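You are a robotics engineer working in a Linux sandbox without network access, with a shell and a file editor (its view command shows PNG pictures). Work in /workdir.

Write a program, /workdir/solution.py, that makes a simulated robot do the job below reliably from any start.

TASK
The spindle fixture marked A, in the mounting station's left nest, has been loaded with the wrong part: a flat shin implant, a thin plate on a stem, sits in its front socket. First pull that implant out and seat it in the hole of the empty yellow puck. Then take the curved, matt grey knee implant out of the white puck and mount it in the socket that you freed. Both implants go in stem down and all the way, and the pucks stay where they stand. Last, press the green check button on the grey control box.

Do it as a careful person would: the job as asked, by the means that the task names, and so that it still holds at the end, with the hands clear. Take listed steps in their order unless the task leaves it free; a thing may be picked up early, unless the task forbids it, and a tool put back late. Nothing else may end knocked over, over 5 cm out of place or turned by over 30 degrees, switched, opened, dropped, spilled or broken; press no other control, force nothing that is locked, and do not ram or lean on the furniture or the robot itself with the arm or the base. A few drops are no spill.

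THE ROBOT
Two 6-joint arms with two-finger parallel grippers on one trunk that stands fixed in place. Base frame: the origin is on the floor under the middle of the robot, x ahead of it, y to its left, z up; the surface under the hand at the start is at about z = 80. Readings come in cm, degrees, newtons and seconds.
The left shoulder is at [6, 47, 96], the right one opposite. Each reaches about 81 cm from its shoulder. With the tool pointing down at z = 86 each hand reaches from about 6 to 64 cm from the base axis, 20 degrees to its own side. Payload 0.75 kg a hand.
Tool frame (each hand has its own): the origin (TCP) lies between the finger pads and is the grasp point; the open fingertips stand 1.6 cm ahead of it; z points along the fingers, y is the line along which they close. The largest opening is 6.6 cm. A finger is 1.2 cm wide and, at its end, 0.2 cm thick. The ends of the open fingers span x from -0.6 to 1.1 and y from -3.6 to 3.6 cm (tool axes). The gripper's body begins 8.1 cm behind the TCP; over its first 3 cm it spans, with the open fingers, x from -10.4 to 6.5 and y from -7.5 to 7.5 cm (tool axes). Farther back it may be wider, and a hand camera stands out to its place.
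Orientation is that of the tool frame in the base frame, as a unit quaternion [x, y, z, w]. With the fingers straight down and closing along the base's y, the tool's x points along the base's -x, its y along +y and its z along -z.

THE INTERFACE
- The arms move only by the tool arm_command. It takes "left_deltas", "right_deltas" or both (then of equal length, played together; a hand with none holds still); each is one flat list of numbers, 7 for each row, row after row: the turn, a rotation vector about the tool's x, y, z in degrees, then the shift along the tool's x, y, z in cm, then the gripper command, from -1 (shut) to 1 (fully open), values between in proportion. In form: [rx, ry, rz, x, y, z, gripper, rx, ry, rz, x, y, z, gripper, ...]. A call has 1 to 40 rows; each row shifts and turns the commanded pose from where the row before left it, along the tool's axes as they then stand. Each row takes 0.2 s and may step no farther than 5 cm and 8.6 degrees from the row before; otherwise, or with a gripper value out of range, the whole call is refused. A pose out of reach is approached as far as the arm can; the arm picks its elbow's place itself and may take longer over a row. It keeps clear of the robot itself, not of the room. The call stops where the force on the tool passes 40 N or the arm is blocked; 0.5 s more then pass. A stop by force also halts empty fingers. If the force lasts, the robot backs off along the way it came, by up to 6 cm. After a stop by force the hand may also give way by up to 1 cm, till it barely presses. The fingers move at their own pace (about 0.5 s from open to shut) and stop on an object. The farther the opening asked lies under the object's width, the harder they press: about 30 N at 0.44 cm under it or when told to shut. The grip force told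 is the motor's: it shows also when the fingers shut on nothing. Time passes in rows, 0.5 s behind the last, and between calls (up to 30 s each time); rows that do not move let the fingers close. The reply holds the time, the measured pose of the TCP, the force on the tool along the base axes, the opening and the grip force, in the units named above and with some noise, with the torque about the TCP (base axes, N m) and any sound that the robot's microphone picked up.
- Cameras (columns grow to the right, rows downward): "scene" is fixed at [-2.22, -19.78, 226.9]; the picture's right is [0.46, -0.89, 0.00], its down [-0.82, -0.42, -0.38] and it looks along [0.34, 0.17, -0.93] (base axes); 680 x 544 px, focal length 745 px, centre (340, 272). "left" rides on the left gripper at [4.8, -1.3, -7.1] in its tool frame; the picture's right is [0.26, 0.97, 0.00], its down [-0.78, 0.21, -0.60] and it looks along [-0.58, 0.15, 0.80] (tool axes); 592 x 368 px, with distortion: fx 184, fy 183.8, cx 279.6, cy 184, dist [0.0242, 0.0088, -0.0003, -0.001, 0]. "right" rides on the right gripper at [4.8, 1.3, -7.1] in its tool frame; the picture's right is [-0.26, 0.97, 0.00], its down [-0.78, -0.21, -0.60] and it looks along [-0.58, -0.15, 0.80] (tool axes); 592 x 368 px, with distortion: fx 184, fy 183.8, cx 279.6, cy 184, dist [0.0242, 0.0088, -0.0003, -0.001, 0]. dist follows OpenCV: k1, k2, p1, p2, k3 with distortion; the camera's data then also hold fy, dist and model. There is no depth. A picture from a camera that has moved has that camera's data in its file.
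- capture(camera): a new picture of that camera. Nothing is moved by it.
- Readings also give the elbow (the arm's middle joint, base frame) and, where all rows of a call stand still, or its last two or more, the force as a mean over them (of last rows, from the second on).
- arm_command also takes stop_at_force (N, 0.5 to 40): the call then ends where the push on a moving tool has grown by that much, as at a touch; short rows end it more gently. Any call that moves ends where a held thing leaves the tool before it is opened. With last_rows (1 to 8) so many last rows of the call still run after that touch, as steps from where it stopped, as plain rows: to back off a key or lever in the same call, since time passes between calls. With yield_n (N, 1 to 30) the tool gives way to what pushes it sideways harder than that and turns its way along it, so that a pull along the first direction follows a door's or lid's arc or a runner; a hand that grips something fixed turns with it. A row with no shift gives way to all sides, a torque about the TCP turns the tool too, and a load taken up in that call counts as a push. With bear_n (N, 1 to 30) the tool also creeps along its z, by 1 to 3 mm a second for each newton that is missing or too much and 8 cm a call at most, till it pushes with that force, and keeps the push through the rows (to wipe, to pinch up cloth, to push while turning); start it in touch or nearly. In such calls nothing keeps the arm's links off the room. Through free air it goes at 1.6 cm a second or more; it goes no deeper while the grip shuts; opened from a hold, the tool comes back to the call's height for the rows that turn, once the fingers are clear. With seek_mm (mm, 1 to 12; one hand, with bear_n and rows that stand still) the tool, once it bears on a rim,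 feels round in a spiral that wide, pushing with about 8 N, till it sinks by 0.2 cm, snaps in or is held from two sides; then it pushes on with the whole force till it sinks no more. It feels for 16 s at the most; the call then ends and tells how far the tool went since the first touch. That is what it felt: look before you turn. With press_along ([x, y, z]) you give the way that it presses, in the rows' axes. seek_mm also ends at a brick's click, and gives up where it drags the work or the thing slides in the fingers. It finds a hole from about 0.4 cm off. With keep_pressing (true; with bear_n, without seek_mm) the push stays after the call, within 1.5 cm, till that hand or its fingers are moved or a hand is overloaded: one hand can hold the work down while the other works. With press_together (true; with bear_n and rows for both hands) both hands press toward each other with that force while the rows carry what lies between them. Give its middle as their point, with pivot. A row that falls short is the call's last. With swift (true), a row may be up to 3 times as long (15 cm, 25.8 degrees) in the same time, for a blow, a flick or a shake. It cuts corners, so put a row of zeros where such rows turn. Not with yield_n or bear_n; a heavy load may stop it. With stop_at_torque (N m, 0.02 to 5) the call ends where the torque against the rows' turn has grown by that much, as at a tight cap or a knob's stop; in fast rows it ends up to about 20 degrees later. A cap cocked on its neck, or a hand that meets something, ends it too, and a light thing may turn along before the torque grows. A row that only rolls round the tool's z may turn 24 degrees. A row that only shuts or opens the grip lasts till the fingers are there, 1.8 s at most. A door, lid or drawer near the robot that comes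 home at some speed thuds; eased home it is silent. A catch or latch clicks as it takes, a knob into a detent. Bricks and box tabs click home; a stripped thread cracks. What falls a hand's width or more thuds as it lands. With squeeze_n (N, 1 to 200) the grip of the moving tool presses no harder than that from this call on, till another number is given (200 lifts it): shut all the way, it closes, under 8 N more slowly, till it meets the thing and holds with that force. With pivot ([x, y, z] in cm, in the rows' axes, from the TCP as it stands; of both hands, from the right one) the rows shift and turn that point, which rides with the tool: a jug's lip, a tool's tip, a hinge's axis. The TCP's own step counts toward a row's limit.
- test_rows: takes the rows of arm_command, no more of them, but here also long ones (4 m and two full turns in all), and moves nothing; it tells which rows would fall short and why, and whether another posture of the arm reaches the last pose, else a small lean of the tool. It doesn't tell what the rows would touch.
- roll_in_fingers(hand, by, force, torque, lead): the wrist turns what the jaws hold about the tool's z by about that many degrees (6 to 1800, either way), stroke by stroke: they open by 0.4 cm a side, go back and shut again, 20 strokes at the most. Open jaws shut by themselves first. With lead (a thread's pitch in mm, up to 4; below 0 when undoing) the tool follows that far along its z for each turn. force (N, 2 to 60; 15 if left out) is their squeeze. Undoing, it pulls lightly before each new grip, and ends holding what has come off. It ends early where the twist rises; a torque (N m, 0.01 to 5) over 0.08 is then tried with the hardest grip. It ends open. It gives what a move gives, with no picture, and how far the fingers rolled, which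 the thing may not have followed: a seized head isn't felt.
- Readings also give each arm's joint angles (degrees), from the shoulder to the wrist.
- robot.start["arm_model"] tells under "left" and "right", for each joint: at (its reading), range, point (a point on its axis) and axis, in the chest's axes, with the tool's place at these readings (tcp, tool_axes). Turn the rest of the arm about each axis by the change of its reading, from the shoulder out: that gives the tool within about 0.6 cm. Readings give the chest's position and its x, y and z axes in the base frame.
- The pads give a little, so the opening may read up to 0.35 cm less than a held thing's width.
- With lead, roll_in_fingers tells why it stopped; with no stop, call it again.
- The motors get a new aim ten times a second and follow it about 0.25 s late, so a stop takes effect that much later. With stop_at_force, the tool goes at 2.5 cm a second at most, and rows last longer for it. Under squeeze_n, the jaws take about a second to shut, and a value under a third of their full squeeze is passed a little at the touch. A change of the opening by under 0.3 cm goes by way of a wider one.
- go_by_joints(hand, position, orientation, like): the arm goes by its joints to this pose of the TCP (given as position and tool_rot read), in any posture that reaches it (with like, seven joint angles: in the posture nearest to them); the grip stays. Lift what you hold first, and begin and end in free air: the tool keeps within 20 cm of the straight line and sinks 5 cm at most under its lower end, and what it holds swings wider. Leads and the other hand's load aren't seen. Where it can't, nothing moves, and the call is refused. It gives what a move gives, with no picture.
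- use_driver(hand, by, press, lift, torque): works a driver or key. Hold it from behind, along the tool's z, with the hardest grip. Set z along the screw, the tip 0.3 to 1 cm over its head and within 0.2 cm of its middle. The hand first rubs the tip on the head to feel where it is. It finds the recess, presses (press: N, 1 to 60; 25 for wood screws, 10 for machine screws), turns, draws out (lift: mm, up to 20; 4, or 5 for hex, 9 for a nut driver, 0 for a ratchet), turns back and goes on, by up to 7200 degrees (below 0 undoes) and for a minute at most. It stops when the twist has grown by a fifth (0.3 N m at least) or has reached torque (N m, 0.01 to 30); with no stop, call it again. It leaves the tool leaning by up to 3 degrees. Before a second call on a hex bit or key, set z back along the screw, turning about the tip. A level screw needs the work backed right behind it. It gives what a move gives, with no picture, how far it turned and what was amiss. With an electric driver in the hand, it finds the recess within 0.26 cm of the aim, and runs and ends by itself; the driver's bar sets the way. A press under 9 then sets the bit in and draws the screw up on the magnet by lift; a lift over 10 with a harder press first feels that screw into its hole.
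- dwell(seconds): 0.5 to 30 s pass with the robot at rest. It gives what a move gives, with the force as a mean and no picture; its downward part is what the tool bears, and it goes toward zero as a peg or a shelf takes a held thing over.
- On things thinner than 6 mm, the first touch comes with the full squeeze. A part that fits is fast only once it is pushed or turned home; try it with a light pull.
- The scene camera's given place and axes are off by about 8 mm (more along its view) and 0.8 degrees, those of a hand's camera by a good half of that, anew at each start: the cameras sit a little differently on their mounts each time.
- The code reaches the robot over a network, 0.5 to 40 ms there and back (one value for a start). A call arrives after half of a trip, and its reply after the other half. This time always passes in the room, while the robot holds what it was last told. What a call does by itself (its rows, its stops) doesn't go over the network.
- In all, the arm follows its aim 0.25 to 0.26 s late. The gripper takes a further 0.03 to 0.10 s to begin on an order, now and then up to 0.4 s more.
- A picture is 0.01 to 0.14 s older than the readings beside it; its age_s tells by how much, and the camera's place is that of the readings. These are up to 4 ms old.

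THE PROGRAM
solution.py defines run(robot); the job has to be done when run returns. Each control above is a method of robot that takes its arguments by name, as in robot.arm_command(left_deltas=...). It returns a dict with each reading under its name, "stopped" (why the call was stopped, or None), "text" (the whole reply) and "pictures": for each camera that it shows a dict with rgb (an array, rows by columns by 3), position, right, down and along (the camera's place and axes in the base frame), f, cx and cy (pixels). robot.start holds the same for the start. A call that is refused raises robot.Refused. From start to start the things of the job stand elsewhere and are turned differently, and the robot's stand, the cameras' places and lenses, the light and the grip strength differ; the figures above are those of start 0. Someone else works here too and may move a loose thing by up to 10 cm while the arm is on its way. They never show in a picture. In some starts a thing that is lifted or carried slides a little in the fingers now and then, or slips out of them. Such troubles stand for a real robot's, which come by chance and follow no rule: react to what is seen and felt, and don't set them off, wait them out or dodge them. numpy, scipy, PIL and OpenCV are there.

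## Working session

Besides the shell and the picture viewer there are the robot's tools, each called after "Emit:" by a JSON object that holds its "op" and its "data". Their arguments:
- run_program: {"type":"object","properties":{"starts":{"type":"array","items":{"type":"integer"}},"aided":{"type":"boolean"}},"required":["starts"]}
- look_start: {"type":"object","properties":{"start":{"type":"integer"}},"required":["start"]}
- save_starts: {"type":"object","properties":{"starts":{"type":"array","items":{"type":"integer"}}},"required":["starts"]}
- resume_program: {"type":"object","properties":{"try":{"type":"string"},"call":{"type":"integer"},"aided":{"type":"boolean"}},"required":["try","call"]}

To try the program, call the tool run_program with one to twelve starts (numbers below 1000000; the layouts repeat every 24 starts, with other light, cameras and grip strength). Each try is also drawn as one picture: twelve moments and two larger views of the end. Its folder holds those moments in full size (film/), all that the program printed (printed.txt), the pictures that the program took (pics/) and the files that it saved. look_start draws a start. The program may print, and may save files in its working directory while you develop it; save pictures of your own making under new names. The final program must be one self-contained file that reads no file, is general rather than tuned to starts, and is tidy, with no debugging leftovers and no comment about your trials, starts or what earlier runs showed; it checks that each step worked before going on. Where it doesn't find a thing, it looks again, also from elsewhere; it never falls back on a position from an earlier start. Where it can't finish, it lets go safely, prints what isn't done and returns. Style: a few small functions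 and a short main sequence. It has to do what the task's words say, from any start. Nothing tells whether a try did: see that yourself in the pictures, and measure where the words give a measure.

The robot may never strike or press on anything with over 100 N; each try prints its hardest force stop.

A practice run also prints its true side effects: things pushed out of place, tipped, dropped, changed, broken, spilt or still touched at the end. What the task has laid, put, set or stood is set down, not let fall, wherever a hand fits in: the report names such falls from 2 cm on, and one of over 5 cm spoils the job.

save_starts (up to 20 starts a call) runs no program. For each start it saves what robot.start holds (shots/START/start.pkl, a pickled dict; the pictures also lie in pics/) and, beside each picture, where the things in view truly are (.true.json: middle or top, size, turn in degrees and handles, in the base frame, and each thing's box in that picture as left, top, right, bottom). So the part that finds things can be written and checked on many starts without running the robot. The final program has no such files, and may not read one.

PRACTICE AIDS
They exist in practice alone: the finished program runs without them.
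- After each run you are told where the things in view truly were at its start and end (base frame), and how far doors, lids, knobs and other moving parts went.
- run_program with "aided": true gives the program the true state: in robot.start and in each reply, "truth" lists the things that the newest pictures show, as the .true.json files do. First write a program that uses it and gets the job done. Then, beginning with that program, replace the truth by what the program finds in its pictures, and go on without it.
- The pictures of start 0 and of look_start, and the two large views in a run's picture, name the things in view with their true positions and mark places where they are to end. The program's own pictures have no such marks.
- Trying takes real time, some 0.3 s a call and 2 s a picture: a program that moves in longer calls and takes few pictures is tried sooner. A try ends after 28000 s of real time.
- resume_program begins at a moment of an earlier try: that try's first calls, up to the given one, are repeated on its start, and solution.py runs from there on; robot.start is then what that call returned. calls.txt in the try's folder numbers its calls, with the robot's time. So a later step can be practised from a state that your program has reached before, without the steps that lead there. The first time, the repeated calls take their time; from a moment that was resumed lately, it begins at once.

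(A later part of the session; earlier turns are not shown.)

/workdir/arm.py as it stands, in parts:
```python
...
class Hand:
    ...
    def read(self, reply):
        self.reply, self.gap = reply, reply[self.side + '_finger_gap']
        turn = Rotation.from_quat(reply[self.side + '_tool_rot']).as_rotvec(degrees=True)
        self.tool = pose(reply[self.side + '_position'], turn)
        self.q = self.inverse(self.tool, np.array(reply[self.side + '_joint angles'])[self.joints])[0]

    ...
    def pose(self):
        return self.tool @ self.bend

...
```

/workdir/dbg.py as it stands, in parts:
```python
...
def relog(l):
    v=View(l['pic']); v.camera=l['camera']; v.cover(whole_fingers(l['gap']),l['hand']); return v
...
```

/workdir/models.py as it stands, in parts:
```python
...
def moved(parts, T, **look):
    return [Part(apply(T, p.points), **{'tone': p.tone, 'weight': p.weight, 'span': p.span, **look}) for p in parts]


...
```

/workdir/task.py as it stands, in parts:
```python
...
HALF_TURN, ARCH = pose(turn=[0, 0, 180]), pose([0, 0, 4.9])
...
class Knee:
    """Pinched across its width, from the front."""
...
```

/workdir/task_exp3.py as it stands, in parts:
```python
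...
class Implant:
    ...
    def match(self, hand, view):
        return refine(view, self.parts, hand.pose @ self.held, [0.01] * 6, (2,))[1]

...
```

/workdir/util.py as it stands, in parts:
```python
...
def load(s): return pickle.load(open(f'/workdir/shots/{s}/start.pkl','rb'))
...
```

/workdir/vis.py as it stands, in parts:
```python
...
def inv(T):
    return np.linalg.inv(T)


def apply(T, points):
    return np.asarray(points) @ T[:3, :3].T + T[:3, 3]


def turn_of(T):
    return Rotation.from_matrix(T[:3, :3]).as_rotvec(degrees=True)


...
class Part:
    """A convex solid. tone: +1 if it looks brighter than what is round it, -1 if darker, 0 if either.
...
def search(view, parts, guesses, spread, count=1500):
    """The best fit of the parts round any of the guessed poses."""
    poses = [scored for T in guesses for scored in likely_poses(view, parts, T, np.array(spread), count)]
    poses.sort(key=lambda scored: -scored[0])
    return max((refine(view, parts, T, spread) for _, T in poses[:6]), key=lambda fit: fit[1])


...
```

View /workdir/mine/b.png

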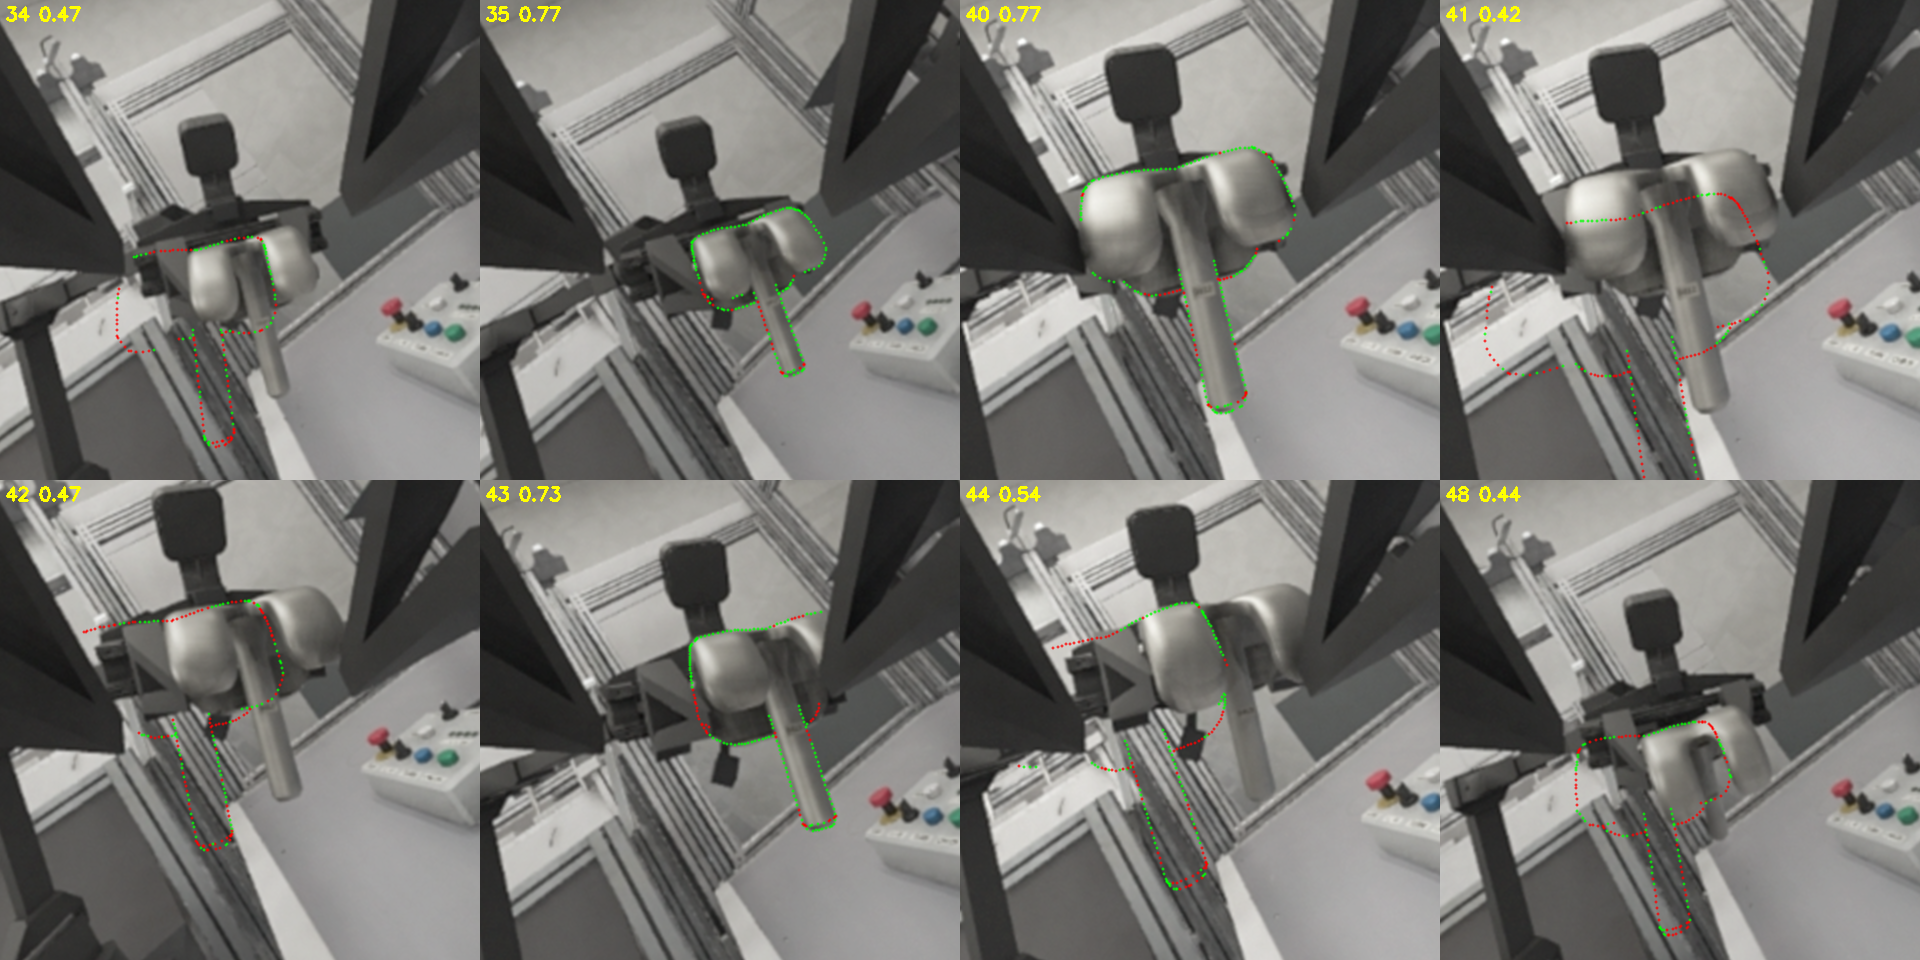

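View /workdir/mine/a.png

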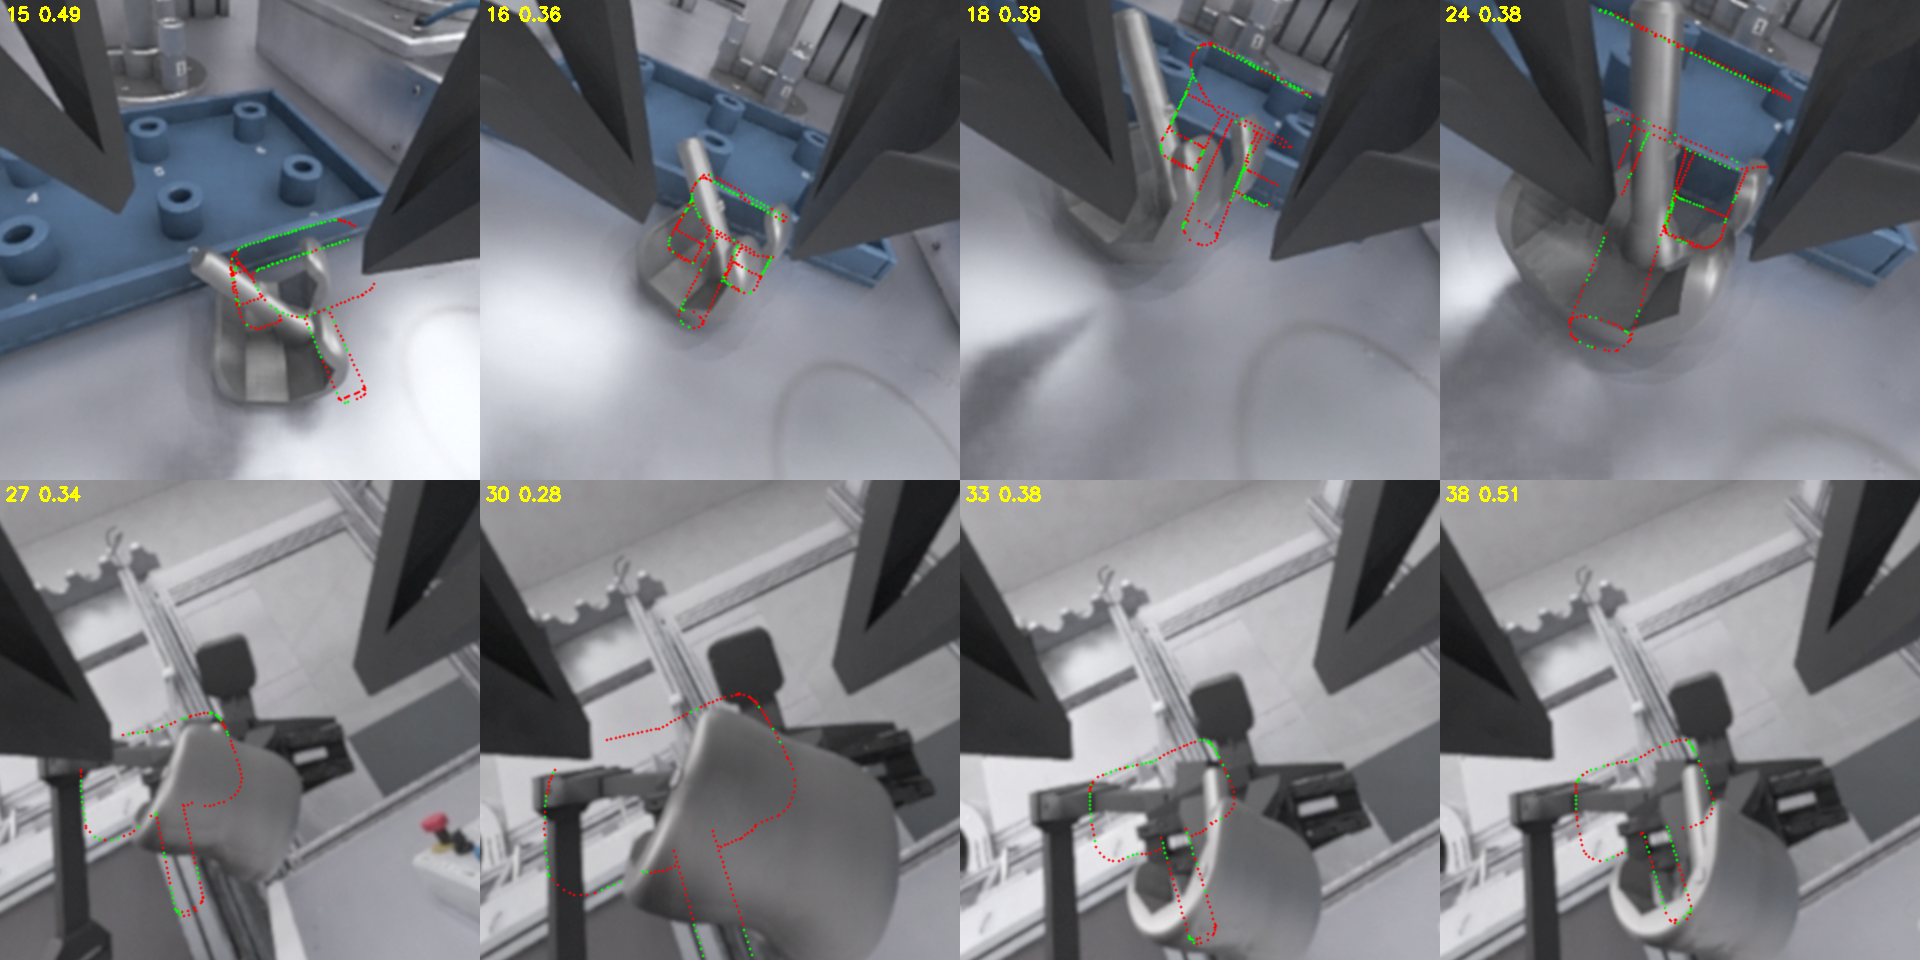

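```bash
cd /workdir && nproc && cat > t46.py <<'E'
from dbg import *
import sys,time,glob,re
from multiprocessing import Pool
exec(open('arm.py').read()); exec(open('task.py').read())
# sequences of 'loose' fits
def seqs():
    out=[]
    for d in sorted(glob.glob('runs/05[01]_start*')):
        L=pickle.load(open(d+'/log.pkl','rb')); cur=None
        for line in open(d+'/dev.txt'):
            m=re.match(r'  fit (\d+) loose',line)
            if m:
                if cur is None: cur=[]
                cur.append(int(m[1]))
            elif line.startswith(('taken over','picked')) and cur:
                sh=[L[i]['fits'][-1][2] for i in cur]; P=np.array([apply(L[i]['fits'][-1][1],[0,0,0]) for i in cur])
                print(d[5:],line[:6],cur[0],len(cur),np.round(sh,2)[:12],'span',np.ptp(P,axis=0).round(1),re.search(r'gap [\d.]+',line)[0]); cur=None
seqs()
E
python t46.py
```

```text
2
050_start16 picked 16 7 [0.61 0.56 0.5  0.52 0.47 0.46 0.45] span [0.6 0.2 0.2] gap 5.97
050_start5 picked 16 9 [0.4  0.37 0.43 0.38 0.4  0.46 0.38 0.4  0.4 ] span [1.1 2.3 6.8] gap 0.0
050_start5 picked 30 6 [0.33 0.39 0.34 0.35 0.27 0.27] span [3.9 1.7 3. ] gap 4.1
050_start7 picked 21 15 [0.48 0.49 0.49 0.5  0.4  0.44 0.45 0.48 0.42 0.42 0.34 0.36] span [2.9 3.8 4.1] gap 0.01
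051_start1 picked 16 5 [0.71 0.67 0.67 0.66 0.64] span [0.4 0.3 0.2] gap 1.11
051_start1 taken  23 9 [0.65 0.65 0.61 0.61 0.63 0.6  0.64 0.65 0.61] span [0.5 0.1 0.8] gap 5.63
051_start1 taken  34 14 [0.47 0.77 0.76 0.76 0.77 0.77 0.77 0.42 0.47 0.73 0.54 0.51] span [5.9 3.6 1.8] gap 0.01
051_start1 taken  48 17 [0.44 0.43 0.5  0.55 0.53 0.47 0.5  0.51 0.5  0.56 0.51 0.56] span [5.8 3.9 5.3] gap 2.15
051_start1 taken  65 17 [0.45 0.51 0.47 0.47 0.6  0.63 0.6  0.57 0.58 0.55 0.59 0.55] span [18.3 14.8  7.6] gap 0.0
051_start12 picked 16 9 [0.36 0.37 0.39 0.42 0.39 0.42 0.37 0.39 0.38] span [2.5 3.  3.6] gap 1.11
051_start12 taken  27 6 [0.34 0.29 0.3  0.28 0.25 0.27] span [0.3 1.6 0.6] gap 0.01
051_start12 taken  33 5 [0.38 0.34 0.33 0.34 0.29] span [1.7 1.7 3.8] gap 0.0
051_start12 taken  38 16 [0.51 0.55 0.51 0.48 0.53 0.42 0.51 0.45 0.42 0.44 0.47 0.46] span [4.  3.  3.4] gap 0.01
051_start5 picked 17 15 [0.49 0.49 0.46 0.53 0.47 0.56 0.44 0.47 0.6  0.39 0.39 0.41] span [2.8 2.8 4.5] gap 0.01
051_start5 picked 37 7 [0.35 0.58 0.59 0.59 0.56 0.56 0.51] span [1.6 1.4 2.5] gap 1.11
051_start5 taken  51 11 [0.56 0.56 0.56 0.57 0.68 0.7  0.67 0.72 0.57 0.64 0.67] span [0.7 1.4 0.5] gap 5.64
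051_start5 taken  64 7 [0.8  0.73 0.8  0.81 0.77 0.71 0.75] span [0.4 0.2 0.6] gap 5.6
051_start5 picked 74 10 [0.63 0.57 0.5  0.52 0.49 0.53 0.51 0.54 0.55 0.55] span [0.6 0.7 1.2] gap 1.14
051_start5 picked 91 9 [0.54 0.54 0.54 0.56 0.55 0.58 0.54 0.53 0.56] span [0.3 0.4 0.2] gap 1.15
051_start5 taken  102 10 [0.7  0.66 0.66 0.66 0.64 0.63 0.58 0.59 0.64 0.57] span [0.2 0.2 0.9] gap 5.65
051_start5 taken  114 10 [0.63 0.71 0.75 0.73 0.72 0.72 0.71 0.72 0.73 0.68] span [0.3 0.4 0.5] gap 5.63
051_start5 picked 127 5 [0.61 0.55 0.49 0.48 0.48] span [0.1 0.1 0.1] gap 1.12
051_start5 taken  134 7 [0.71 0.67 0.67 0.65 0.61 0.62 0.6 ] span [0.2 0.2 0.6] gap 5.61
051_start7 picked 16 10 [0.62 0.63 0.64 0.62 0.57 0.58 0.58 0.59 0.58 0.56] span [0.1 0.1 0.1] gap 1.12
051_start7 picked 33 5 [0.65 0.64 0.63 0.62 0.6 ] span [0.1 0.1 0. ] gap 1.13
051_start7 taken  40 6 [0.68 0.65 0.72 0.72 0.66 0.76] span [0.2 0.2 0.6] gap 5.67
051_start7 picked 49 6 [0.65 0.66 0.64 0.67 0.65 0.64] span [0.2 0.1 0.2] gap 1.16
051_start7 taken  57 7 [0.75 0.75 0.66 0.73 0.64 0.59 0.6 ] span [0.2 0.  0.6] gap 5.64
051_start7 taken  66 6 [0.8  0.82 0.81 0.81 0.79 0.78] span [0.  0.2 0.5] gap 5.63
051_start7 picked 75 5 [0.69 0.68 0.66 0.65 0.65] span [0.1 0.1 0.1] gap 1.13
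051_start7 taken  82 8 [0.65 0.64 0.64 0.65 0.62 0.62 0.59 0.57] span [0.2 0.2 0.6] gap 5.65
051_start7 taken  92 12 [0.54 0.8  0.79 0.79 0.72 0.74 0.79 0.76 0.41 0.8  0.48 0.69] span [3.4 2.8 1.8] gap 0.01
051_start7 taken  104 7 [0.6  0.53 0.73 0.82 0.8  0.79 0.79] span [3.4 1.4 0.9] gap 5.62
```

```bash
cd /workdir && cat > t47.py <<'E'
from dbg import *
import sys,time
from multiprocessing import Pool
cv2.setNumThreads(1)
exec(open('arm.py').read()); exec(open('task.py').read())
cases=[('051_start1',23,23),('051_start1',34,35),('051_start5',51,55),('051_start5',64,64),('051_start5',102,102),('051_start5',114,115),('051_start5',134,134),('051_start7',40,40),('051_start7',57,57),('051_start7',66,66),('051_start7',82,82),('051_start7',92,93),('051_start7',104,106)]
def one(c):
    run,i,j=c; L=pickle.load(open(f'runs/{run}/log.pkl','rb')); v=relog(L[i]); parts=[Part(*p) for p in L[i]['fits'][-1][0]]
    T0,s0=search(v,parts,[L[j]['fits'][-1][1]],[.35,.35,.35,1.5,1.5,1.5],3000)
    exp=L[i]['hand']@pose([0,0,9])@inv(Knee.grasp)@ARCH
    rng=np.random.default_rng(i); res={}
    for k in range(5):
        E=T0@pose(rng.normal(size=3)*1.2,rng.normal(size=3)*[4,6,4])
        for name,f in dict(
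            old=lambda:search(v,parts,[E],[.8,.8,.8,3,4.5,3],25000),
            big=lambda:search(v,parts,[E],[1.6,1.6,1.6,4,6,4],40000),
            oct=lambda:search(v,parts,[E@pose(d) for d in product((-1.5,1.5),repeat=3)],[.8,.8,.8,4,6,4],6000),
            ).items():
            t=time.time(); T,s=f()
            T,s=max([(T,s),search(v,parts,[T],[.4,.4,.4,3,3,3],3000)],key=lambda f:f[1])
            res.setdefault(name,[]).append((np.linalg.norm((T-T0)[:3,3])<0.8,s,time.time()-t))
    return f'{run} {i} true {s0:.2f} off {(inv(exp)@T0)[:3,3].round(1)} {turn_of(inv(exp)@T0).round()} '+' | '.join(f'{n} {sum(r[0] for r in R)} bad {max([r[1] for r in R if not r[0]]+[0]):.2f} t {np.mean([r[2] for r in R]):.1f}' for n,R in res.items())
with Pool(2) as p:
    for r in p.imap(one,cases): print(r,flush=True)
E
OMP_NUM_THREADS=1 python t47.py
```

```text
051_start1 23 true 0.65 off [ 1.1 -0.2 -0.8] [-1. -1. -7.] old 5 bad 0.00 t 1.6 | big 4 bad 0.46 t 2.3 | oct 5 bad 0.00 t 2.6
051_start1 34 true 0.76 off [ 0.8 -0.8  0.5] [-1. -1.  3.] old 3 bad 0.58 t 1.4 | big 1 bad 0.57 t 1.9 | oct 1 bad 0.61 t 2.2
051_start5 51 true 0.66 off [ 0.2  0.1 -0.3] [  9.  -7. -12.] old 4 bad 0.55 t 1.3 | big 5 bad 0.00 t 1.9 | oct 5 bad 0.00 t 2.0
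051_start5 64 true 0.72 off [0.6 0.5 0.3] [ 1.  1. -1.] old 5 bad 0.00 t 1.5 | big 5 bad 0.00 t 2.2 | oct 5 bad 0.00 t 2.3
051_start5 102 true 0.69 off [ 0.3 -0.4 -0.6] [ 1. -0. -5.] old 3 bad 0.57 t 1.4 | big 5 bad 0.00 t 2.0 | oct 5 bad 0.00 t 2.3
051_start5 114 true 0.62 off [ 0.8 -0.7 -0.8] [-1. -2. -2.] old 5 bad 0.00 t 1.3 | big 5 bad 0.00 t 2.3 | oct 5 bad 0.00 t 2.4
051_start5 134 true 0.69 off [ 1.  -1.7  0.1] [ 3. -3.  3.] old 5 bad 0.00 t 1.4 | big 5 bad 0.00 t 2.3 | oct 5 bad 0.00 t 2.5
051_start7 40 true 0.67 off [ 0.1 -0.6  0.8] [ 2. -4.  0.] old 5 bad 0.00 t 1.4 | big 5 bad 0.00 t 2.3 | oct 5 bad 0.00 t 2.5
051_start7 57 true 0.78 off [-0.8 -0.1 -0.3] [-0. -0.  4.] old 5 bad 0.00 t 1.5 | big 5 bad 0.00 t 2.6 | oct 5 bad 0.00 t 2.5
051_start7 66 true 0.82 off [ 0.5 -0.   0.5] [ 1. -1. -2.] old 4 bad 0.51 t 1.7 | big 4 bad 0.56 t 2.0 | oct 5 bad 0.00 t 2.4
051_start7 82 true 0.69 off [-0.6 -0.5 -1.9] [6. 6. 5.] old 4 bad 0.48 t 1.5 | big 5 bad 0.00 t 2.4 | oct 5 bad 0.00 t 2.5
051_start7 92 true 0.75 off [ 0.4 -0.7 -0.7] [-0.  3. -0.] old 2 bad 0.58 t 1.7 | big 1 bad 0.62 t 2.4 | oct 3 bad 0.61 t 2.3
051_start7 104 true 0.76 off [ 0.5 -1.6  0.7] [0. 3. 0.] old 3 bad 0.61 t 1.3 | big 1 bad 0.54 t 2.0 | oct 5 bad 0.00 t 2.1
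```

```bash
cd /workdir && python - <<'E'
import re
s=open('t47.py').read()
a=s.index("            old=");b=s.index("            ).items()")
s=s[:a]+"""            sep=lambda:max((search(v,parts,[E@pose(d)],[.6,.6,.6,3,5,3],3000) for d in product((-1.1,1.1),repeat=3)),key=lambda f:f[1]),
            s27=lambda:max((search(v,parts,[E@pose(d)],[.45,.45,.45,3,5,3],1500) for d in product((-1.7,0,1.7),repeat=3)),key=lambda f:f[1]),
"""+s[b:]
open('t47.py','w').write(s)
E
OMP_NUM_THREADS=1 timeout 570 python t47.py
```

```text
051_start1 23 true 0.65 off [ 1.1 -0.2 -0.8] [-1. -1. -7.] sep 5 bad 0.00 t 2.1 | s27 5 bad 0.00 t 5.2
051_start1 34 true 0.76 off [ 0.8 -0.8  0.5] [-1. -1.  3.] sep 3 bad 0.56 t 2.1 | s27 4 bad 0.59 t 4.5
051_start5 51 true 0.66 off [ 0.2  0.1 -0.3] [  9.  -7. -12.] sep 5 bad 0.00 t 2.0 | s27 5 bad 0.00 t 5.0
051_start5 64 true 0.72 off [0.6 0.5 0.3] [ 1.  1. -1.] sep 5 bad 0.00 t 2.0 | s27 5 bad 0.00 t 5.2
051_start5 102 true 0.69 off [ 0.3 -0.4 -0.6] [ 1. -0. -5.] sep 4 bad 0.56 t 2.1 | s27 4 bad 0.60 t 5.3
051_start5 114 true 0.62 off [ 0.8 -0.7 -0.8] [-1. -2. -2.] sep 5 bad 0.00 t 2.1 | s27 5 bad 0.00 t 5.1
051_start5 134 true 0.69 off [ 1.  -1.7  0.1] [ 3. -3.  3.] sep 5 bad 0.00 t 1.8 | s27 5 bad 0.00 t 4.5
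051_start7 40 true 0.67 off [ 0.1 -0.6  0.8] [ 2. -4.  0.] sep 5 bad 0.00 t 1.9 | s27 5 bad 0.00 t 4.6
051_start7 57 true 0.78 off [-0.8 -0.1 -0.3] [-0. -0.  4.] sep 5 bad 0.00 t 1.9 | s27 5 bad 0.00 t 4.7
051_start7 66 true 0.82 off [ 0.5 -0.   0.5] [ 1. -1. -2.] sep 5 bad 0.00 t 2.0 | s27 5 bad 0.00 t 5.1
051_start7 82 true 0.69 off [-0.6 -0.5 -1.9] [6. 6. 5.] sep 5 bad 0.00 t 1.9 | s27 5 bad 0.00 t 5.0
051_start7 92 true 0.75 off [ 0.4 -0.7 -0.7] [-0.  3. -0.] sep 4 bad 0.63 t 1.9 | s27 4 bad 0.62 t 4.9
051_start7 104 true 0.76 off [ 0.5 -1.6  0.7] [0. 3. 0.] sep 5 bad 0.00 t 1.7 | s27 5 bad 0.00 t 3.7
```

```bash
cd /workdir && for f in runs/04[5-9]_start*/dev.txt runs/05*_start*/dev.txt; do grep -H -E "^darker|^FALLEN|fallen \[|^TRUTH" $f | sed -e 's/runs\///; s/\/dev.txt//' -e "s/'name': 'matt knee implant', //; s/'size': \[[^]]*\], //; s/, 'foot_top_z.*//" | cut -c1-130; done | grep -E "^05|^049" | tail -70
```

```text
050_start5:  fit 29 fallen [31.57 -0.7  79.91] [-28.3  55.4  49.5] 0.53
050_start5:TRUTH [{'centre': [32.7, 2.5, 83.0], 'yaw': 59.0, 'tilt': 90
050_start5:darker [26.   -1.25 82.9 ] 0.0029519934
050_start5:TRUTH [{'centre': [-43.0, -50.9, 3.8], 'yaw': -67.0, 'tilt': 161
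050_start5:darker [26.  47.  82.9] 0.003023742
050_start5:TRUTH [{'centre': [-43.0, -50.9, 3.8], 'yaw': -67.0, 'tilt': 161
050_start7:darker [54.5 20.  82.9] 0.1534842
050_start7:FALLEN [np.float64(0.48), np.float64(0.41), np.float64(0.42)] [55.77 20.88 82.46] 154.0
050_start7:  fit 15 fallen [54.1  20.85 85.82] [ -3.7 153.5  -0.3] 0.48
050_start7:TRUTH [{'centre': [53.9, 21.5, 83.0], 'yaw': -60.0, 'tilt': 90
050_start7:darker [54.5  20.25 82.9 ] 0.1535595
050_start7:FALLEN [np.float64(0.44), np.float64(0.46), np.float64(0.45)] [53.49 22.04 83.36] 70.0
050_start7:  fit 20 fallen [53.67 25.56 82.08] [ 56.7  52.2 -78.6] 0.46
050_start7:TRUTH [{'centre': [53.9, 21.5, 83.0], 'yaw': -60.0, 'tilt': 90
050_start7:darker [54.5  20.25 82.9 ] 0.15333581
050_start7:FALLEN [np.float64(0.4), np.float64(0.43), np.float64(0.44)] [56.81 22.81 81.88] 69.0
050_start7:  fit 27 fallen [60.31 22.91 80.53] [-101.5   -3.3  148.2] 0.44
050_start7:TRUTH [{'centre': [53.9, 21.5, 83.0], 'yaw': -60.0, 'tilt': 90
050_start7:darker [50.25 23.75 82.9 ] 0.13278453
050_start7:FALLEN [np.float64(0.37), np.float64(0.4), np.float64(0.49)] [54.5  23.14 81.42] 74.0
050_start7:  fit 45 fallen [56.99 20.55 80.36] [-83.3  36.1 111.8] 0.49
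050_start7:TRUTH [{'centre': [51.1, 24.4, 83.0], 'yaw': -111.0, 'tilt': 90
051_start1:darker [ 50.5 -35.5  82.9] 0.22988544
051_start1:FALLEN [0.55 0.44 0.44 0.44 0.37] [ 52.94 -36.54  83.76] 153.0
051_start1:  fit 15 fallen [ 54.14 -37.76  87.1 ] [ -53.9 -144.9  -15.9] 0.55
051_start1:TRUTH [{'centre': [52.4, -36.5, 83.7], 'yaw': -132.0, 'tilt': 149
051_start12:darker [53.5  7.5 82.9] 0.21174668
051_start12:FALLEN [0.4  0.42 0.44 0.49 0.43] [52.7   4.64 82.24] 70.0
051_start12:  fit 15 fallen [49.17  4.68 80.98] [-0.4 70.4 -1.7] 0.49
051_start12:TRUTH [{'centre': [53.8, 7.8, 83.6], 'yaw': -23.0, 'tilt': 138
051_start5:darker [ 53.5 -33.5  82.9] 0.29663333
051_start5:FALLEN [0.5  0.39 0.33 0.51 0.37] [ 55.37 -33.42  82.39] 55.0
051_start5:  fit 16 fallen [ 52.31 -33.39  80.22] [ 0.2 54.6 -0.4] 0.51
051_start5:TRUTH [{'centre': [53.6, -34.1, 83.9], 'yaw': -70.0, 'tilt': 170
051_start5:darker [ 53.5 -33.5  82.9] 0.2661242
051_start5:FALLEN [0.46 0.39 0.41 0.5  0.34] [ 55.53 -32.5   80.97] 58.0
051_start5:  fit 36 fallen [ 58.43 -31.17  79.  ] [  76.5   15.8 -136.4] 0.5
051_start5:TRUTH [{'centre': [53.3, -34.1, 83.9], 'yaw': -64.0, 'tilt': 178
051_start5:darker [ 53.5 -33.5  82.9] 0.30632824
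051_start5:FALLEN [0.54 0.42 0.4  0.46 0.41] [ 54.02 -33.45  84.13] 164.0
051_start5:  fit 42 fallen [ 54.97 -33.1   87.74] [  29.5 -161.9    4.1] 0.54
051_start5:TRUTH [{'centre': [53.8, -34.1, 83.8], 'yaw': -70.0, 'tilt': 164
051_start5:darker [ 48.25 -38.5   82.9 ] 0.31338727
051_start5:FALLEN [0.52 0.31 0.3  0.39 0.4 ] [ 48.29 -39.2   83.76] 148.0
051_start5:  fit 73 fallen [ 46.74 -40.41  86.95] [-154.6  -55.2  -44.2] 0.52
051_start5:TRUTH [{'centre': [48.1, -39.7, 83.7], 'yaw': 130.0, 'tilt': 149
051_start5:darker [ 45.75 -38.25  82.9 ] 0.3279541
051_start5:FALLEN [0.54 0.36 0.37 0.45 0.4 ] [ 46.16 -38.59  83.91] 161.0
051_start5:  fit 90 fallen [ 45.27 -39.38  87.46] [-158.8  -65.6  -26.6] 0.54
051_start5:TRUTH [{'centre': [45.8, -38.8, 83.8], 'yaw': 137.0, 'tilt': 161
051_start5:darker [53.75  2.   82.9 ] 0.25762415
051_start5:FALLEN [0.6  0.46 0.44 0.46 0.48] [54.37  1.89 83.83] 149.0
051_start5:  fit 126 fallen [56.27  1.57 87.05] [ -14.2 -148.5   -2.9] 0.6
051_start5:TRUTH [{'centre': [54.3, 2.1, 83.7], 'yaw': -100.0, 'tilt': 149
051_start7:darker [55.5  10.75 82.9 ] 0.27748647
051_start7:FALLEN [0.62 0.46 0.5  0.45 0.39] [55.7  10.58 83.91] 162.0
051_start7:  fit 15 fallen [56.88 10.61 87.47] [  -0.9 -161.7    0.7] 0.62
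051_start7:TRUTH [{'centre': [55.7, 10.2, 83.8], 'yaw': -89.0, 'tilt': 161
051_start7:darker [55.75 11.   82.9 ] 0.252468
051_start7:FALLEN [0.64 0.44 0.5  0.46 0.41] [55.82 10.95 83.98] 167.0
051_start7:  fit 32 fallen [56.65 11.03 87.63] [   5.8 -167.1    1.2] 0.64
051_start7:TRUTH [{'centre': [55.9, 10.7, 83.9], 'yaw': -85.0, 'tilt': 167
051_start7:darker [ 47.75 -24.75  82.9 ] 0.29852596
051_start7:FALLEN [0.57 0.48 0.43 0.5  0.4 ] [ 47.98 -24.96  83.56] 148.0
051_start7:  fit 48 fallen [ 48.02 -22.98  86.74] [ 109.  -108.9   30.5] 0.57
051_start7:TRUTH [{'centre': [47.4, -25.2, 83.7], 'yaw': 0.0, 'tilt': 149
051_start7:darker [ 49.75 -37.5   82.9 ] 0.31613088
051_start7:FALLEN [0.6  0.36 0.37 0.52 0.43] [ 50.53 -38.8   83.55] 148.0
051_start7:  fit 74 fallen [ 48.66 -39.39  86.74] [-166.9  -27.2  -47.3] 0.6
051_start7:TRUTH [{'centre': [49.7, -39.1, 83.7], 'yaw': 109.0, 'tilt': 149
```

```bash
cd /workdir && cat > t48.py <<'E'
from dbg import *
import sys,time,glob,re
from multiprocessing import Pool
cv2.setNumThreads(1)
exec(open('arm.py').read()); exec(open('task.py').read())
cases=[]
for d in sorted(glob.glob('runs/049_start*')+glob.glob('runs/05[01]_start*')):
    L=pickle.load(open(d+'/log.pkl','rb'))
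    for line in open(d+'/dev.txt'):
        if line.startswith('darker'): place=np.array(re.search(r'\[(.*)\]',line)[1].split(),float)
        m=re.match(r'  fit (\d+) fallen',line)
        if m:
            i=int(m[1]); tr=[x for l in L[:i+1] for x in (l['truth'] or []) if 'knee' in x['name']][-1]
            cases.append((d,i,place,tr))
def one(c):
    d,i,place,tr=c; L=pickle.load(open(d+'/log.pkl','rb')); v=relog(L[i]); out=f'{d[5:]} {i} tilt {tr.get("tilt")} d {(tr["centre"]-place).round(1)} '
    t=time.time(); fits=[]
    for turn in ([0,-142,0],[0,-158,0],[0,-174,0],[90,0,0],[-90,0,0],[0,63,0],[0,-63,0]):
        rest=pose(turn=turn)@inv(ARCH); parts=moved(Knee.hollow,rest)
        F=[search(v,parts,[pose(place,[0,0,yaw+k]) for k in (0,20,40)],[1.1,1.1,0.4,1,4,5],3000) for yaw in range(0,360,60)]
        T,s=max(F,key=lambda f:f[1]); fits.append((s,T@rest))
    s,T=max(fits,key=lambda f:f[0]); e=np.linalg.norm(apply(T,[0,0,3.75])-tr['centre']); tilt=np.degrees(np.arccos(T[2,2]))
    return out+f'{np.round([f[0] for f in fits],2)} err {e:.1f} tilt {tilt:.0f} t {time.time()-t:.0f}'+('' if e<1.6 and abs(tilt-tr.get('tilt',0))<15 else ' BAD')
if __name__=='__main__':
  with Pool(2) as p:
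    for r in p.imap(one,cases): print(r,flush=True)
E
OMP_NUM_THREADS=1 timeout 570 python t48.py
```

```text
050_start12 14 tilt 161 d [ 0.4 -0.5  0.9] [0.52 0.58 0.58 0.43 0.43 0.51 0.4 ] err 0.9 tilt 162 t 28
050_start12 23 tilt 161 d [ 0.4 -0.5  0.9] [0.42 0.56 0.56 0.39 0.43 0.46 0.42] err 0.9 tilt 160 t 30
050_start12 30 tilt 161 d [ 0.4 -0.5  0.9] [0.48 0.57 0.46 0.41 0.41 0.48 0.4 ] err 0.8 tilt 160 t 31
050_start12 38 tilt 161 d [ 0.1 -0.5  0.9] [0.4  0.57 0.48 0.38 0.36 0.5  0.41] err 1.8 tilt 160 t 33 BAD
050_start16 15 tilt 149 d [ 0.4 -0.6  0.8] [0.63 0.45 0.42 0.42 0.38 0.5  0.44] err 1.1 tilt 148 t 35
050_start16 46 tilt 161 d [ 0.5 -0.5  0.9] [0.46 0.57 0.58 0.43 0.4  0.55 0.41] err 1.0 tilt 161 t 32
050_start16 58 tilt 161 d [ 0.3 -0.5  0.9] [0.47 0.58 0.54 0.4  0.38 0.51 0.41] err 0.9 tilt 162 t 37
050_start16 70 tilt 161 d [ 0.5 -0.5  0.9] [0.47 0.59 0.6  0.4  0.39 0.52 0.44] err 0.9 tilt 162 t 35
050_start16 82 tilt 161 d [ 0.5 -0.5  0.9] [0.46 0.58 0.58 0.43 0.38 0.49 0.43] err 0.8 tilt 162 t 33
050_start5 15 tilt 90 d [-1.  -0.8  0.1] [0.48 0.48 0.42 0.6  0.56 0.57 0.48] err 0.5 tilt 91 t 36
050_start5 29 tilt 90 d [-1.3 -0.8  0.1] [0.45 0.39 0.47 0.7  0.59 0.53 0.52] err 0.6 tilt 90 t 29
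050_start7 15 tilt 90 d [-0.6  1.5  0.1] [0.43 0.4  0.41 0.58 0.57 0.51 0.42] err 0.5 tilt 88 t 31
050_start7 20 tilt 90 d [-0.6  1.2  0.1] [0.44 0.43 0.38 0.55 0.56 0.5  0.41] err 0.5 tilt 90 t 30
050_start7 27 tilt 90 d [-0.6  1.2  0.1] [0.45 0.44 0.41 0.56 0.57 0.49 0.41] err 0.5 tilt 90 t 28
050_start7 45 tilt 90 d [0.9 0.6 0.1] [0.43 0.39 0.37 0.53 0.45 0.43 0.4 ] err 0.6 tilt 90 t 32
051_start1 15 tilt 149 d [ 1.9 -1.   0.8] [0.55 0.54 0.38 0.45 0.44 0.39 0.37] err 0.6 tilt 152 t 32
051_start12 15 tilt 138 d [0.3 0.3 0.7] [0.53 0.43 0.42 0.45 0.44 0.49 0.43] err 0.5 tilt 138 t 30
051_start5 16 tilt 170 d [ 0.1 -0.6  1. ] [0.5  0.56 0.57 0.39 0.43 0.45 0.39] err 0.8 tilt 171 t 30
051_start5 36 tilt 178 d [-0.2 -0.6  1. ] [0.41 0.46 0.65 0.38 0.4  0.58 0.45] err 0.8 tilt 177 t 26
051_start5 42 tilt 164 d [ 0.3 -0.6  0.9] [0.46 0.55 0.56 0.42 0.4  0.46 0.38] err 0.7 tilt 168 t 27
051_start5 73 tilt 149 d [-0.1 -1.2  0.8] [0.53 0.35 0.41 0.33 0.31 0.41 0.42] err 0.6 tilt 148 t 30
051_start5 90 tilt 161 d [ 0.  -0.5  0.9] [0.44 0.53 0.53 0.4  0.38 0.48 0.41] err 0.5 tilt 161 t 30
051_start5 126 tilt 149 d [0.5 0.1 0.8] [0.6  0.6  0.45 0.44 0.43 0.49 0.43] err 0.3 tilt 149 t 32
051_start7 15 tilt 161 d [ 0.2 -0.6  0.9] [0.49 0.62 0.62 0.47 0.5  0.42 0.41] err 0.4 tilt 162 t 32
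051_start7 32 tilt 167 d [ 0.1 -0.3  1. ] [0.42 0.63 0.63 0.51 0.44 0.48 0.4 ] err 0.3 tilt 167 t 28
051_start7 48 tilt 149 d [-0.4 -0.4  0.8] [0.57 0.57 0.41 0.47 0.46 0.52 0.44] err 0.7 tilt 148 t 23
051_start7 74 tilt 149 d [-0.  -1.6  0.8] [0.54 0.58 0.5  0.39 0.44 0.51 0.46] err 0.7 tilt 148 t 22
```

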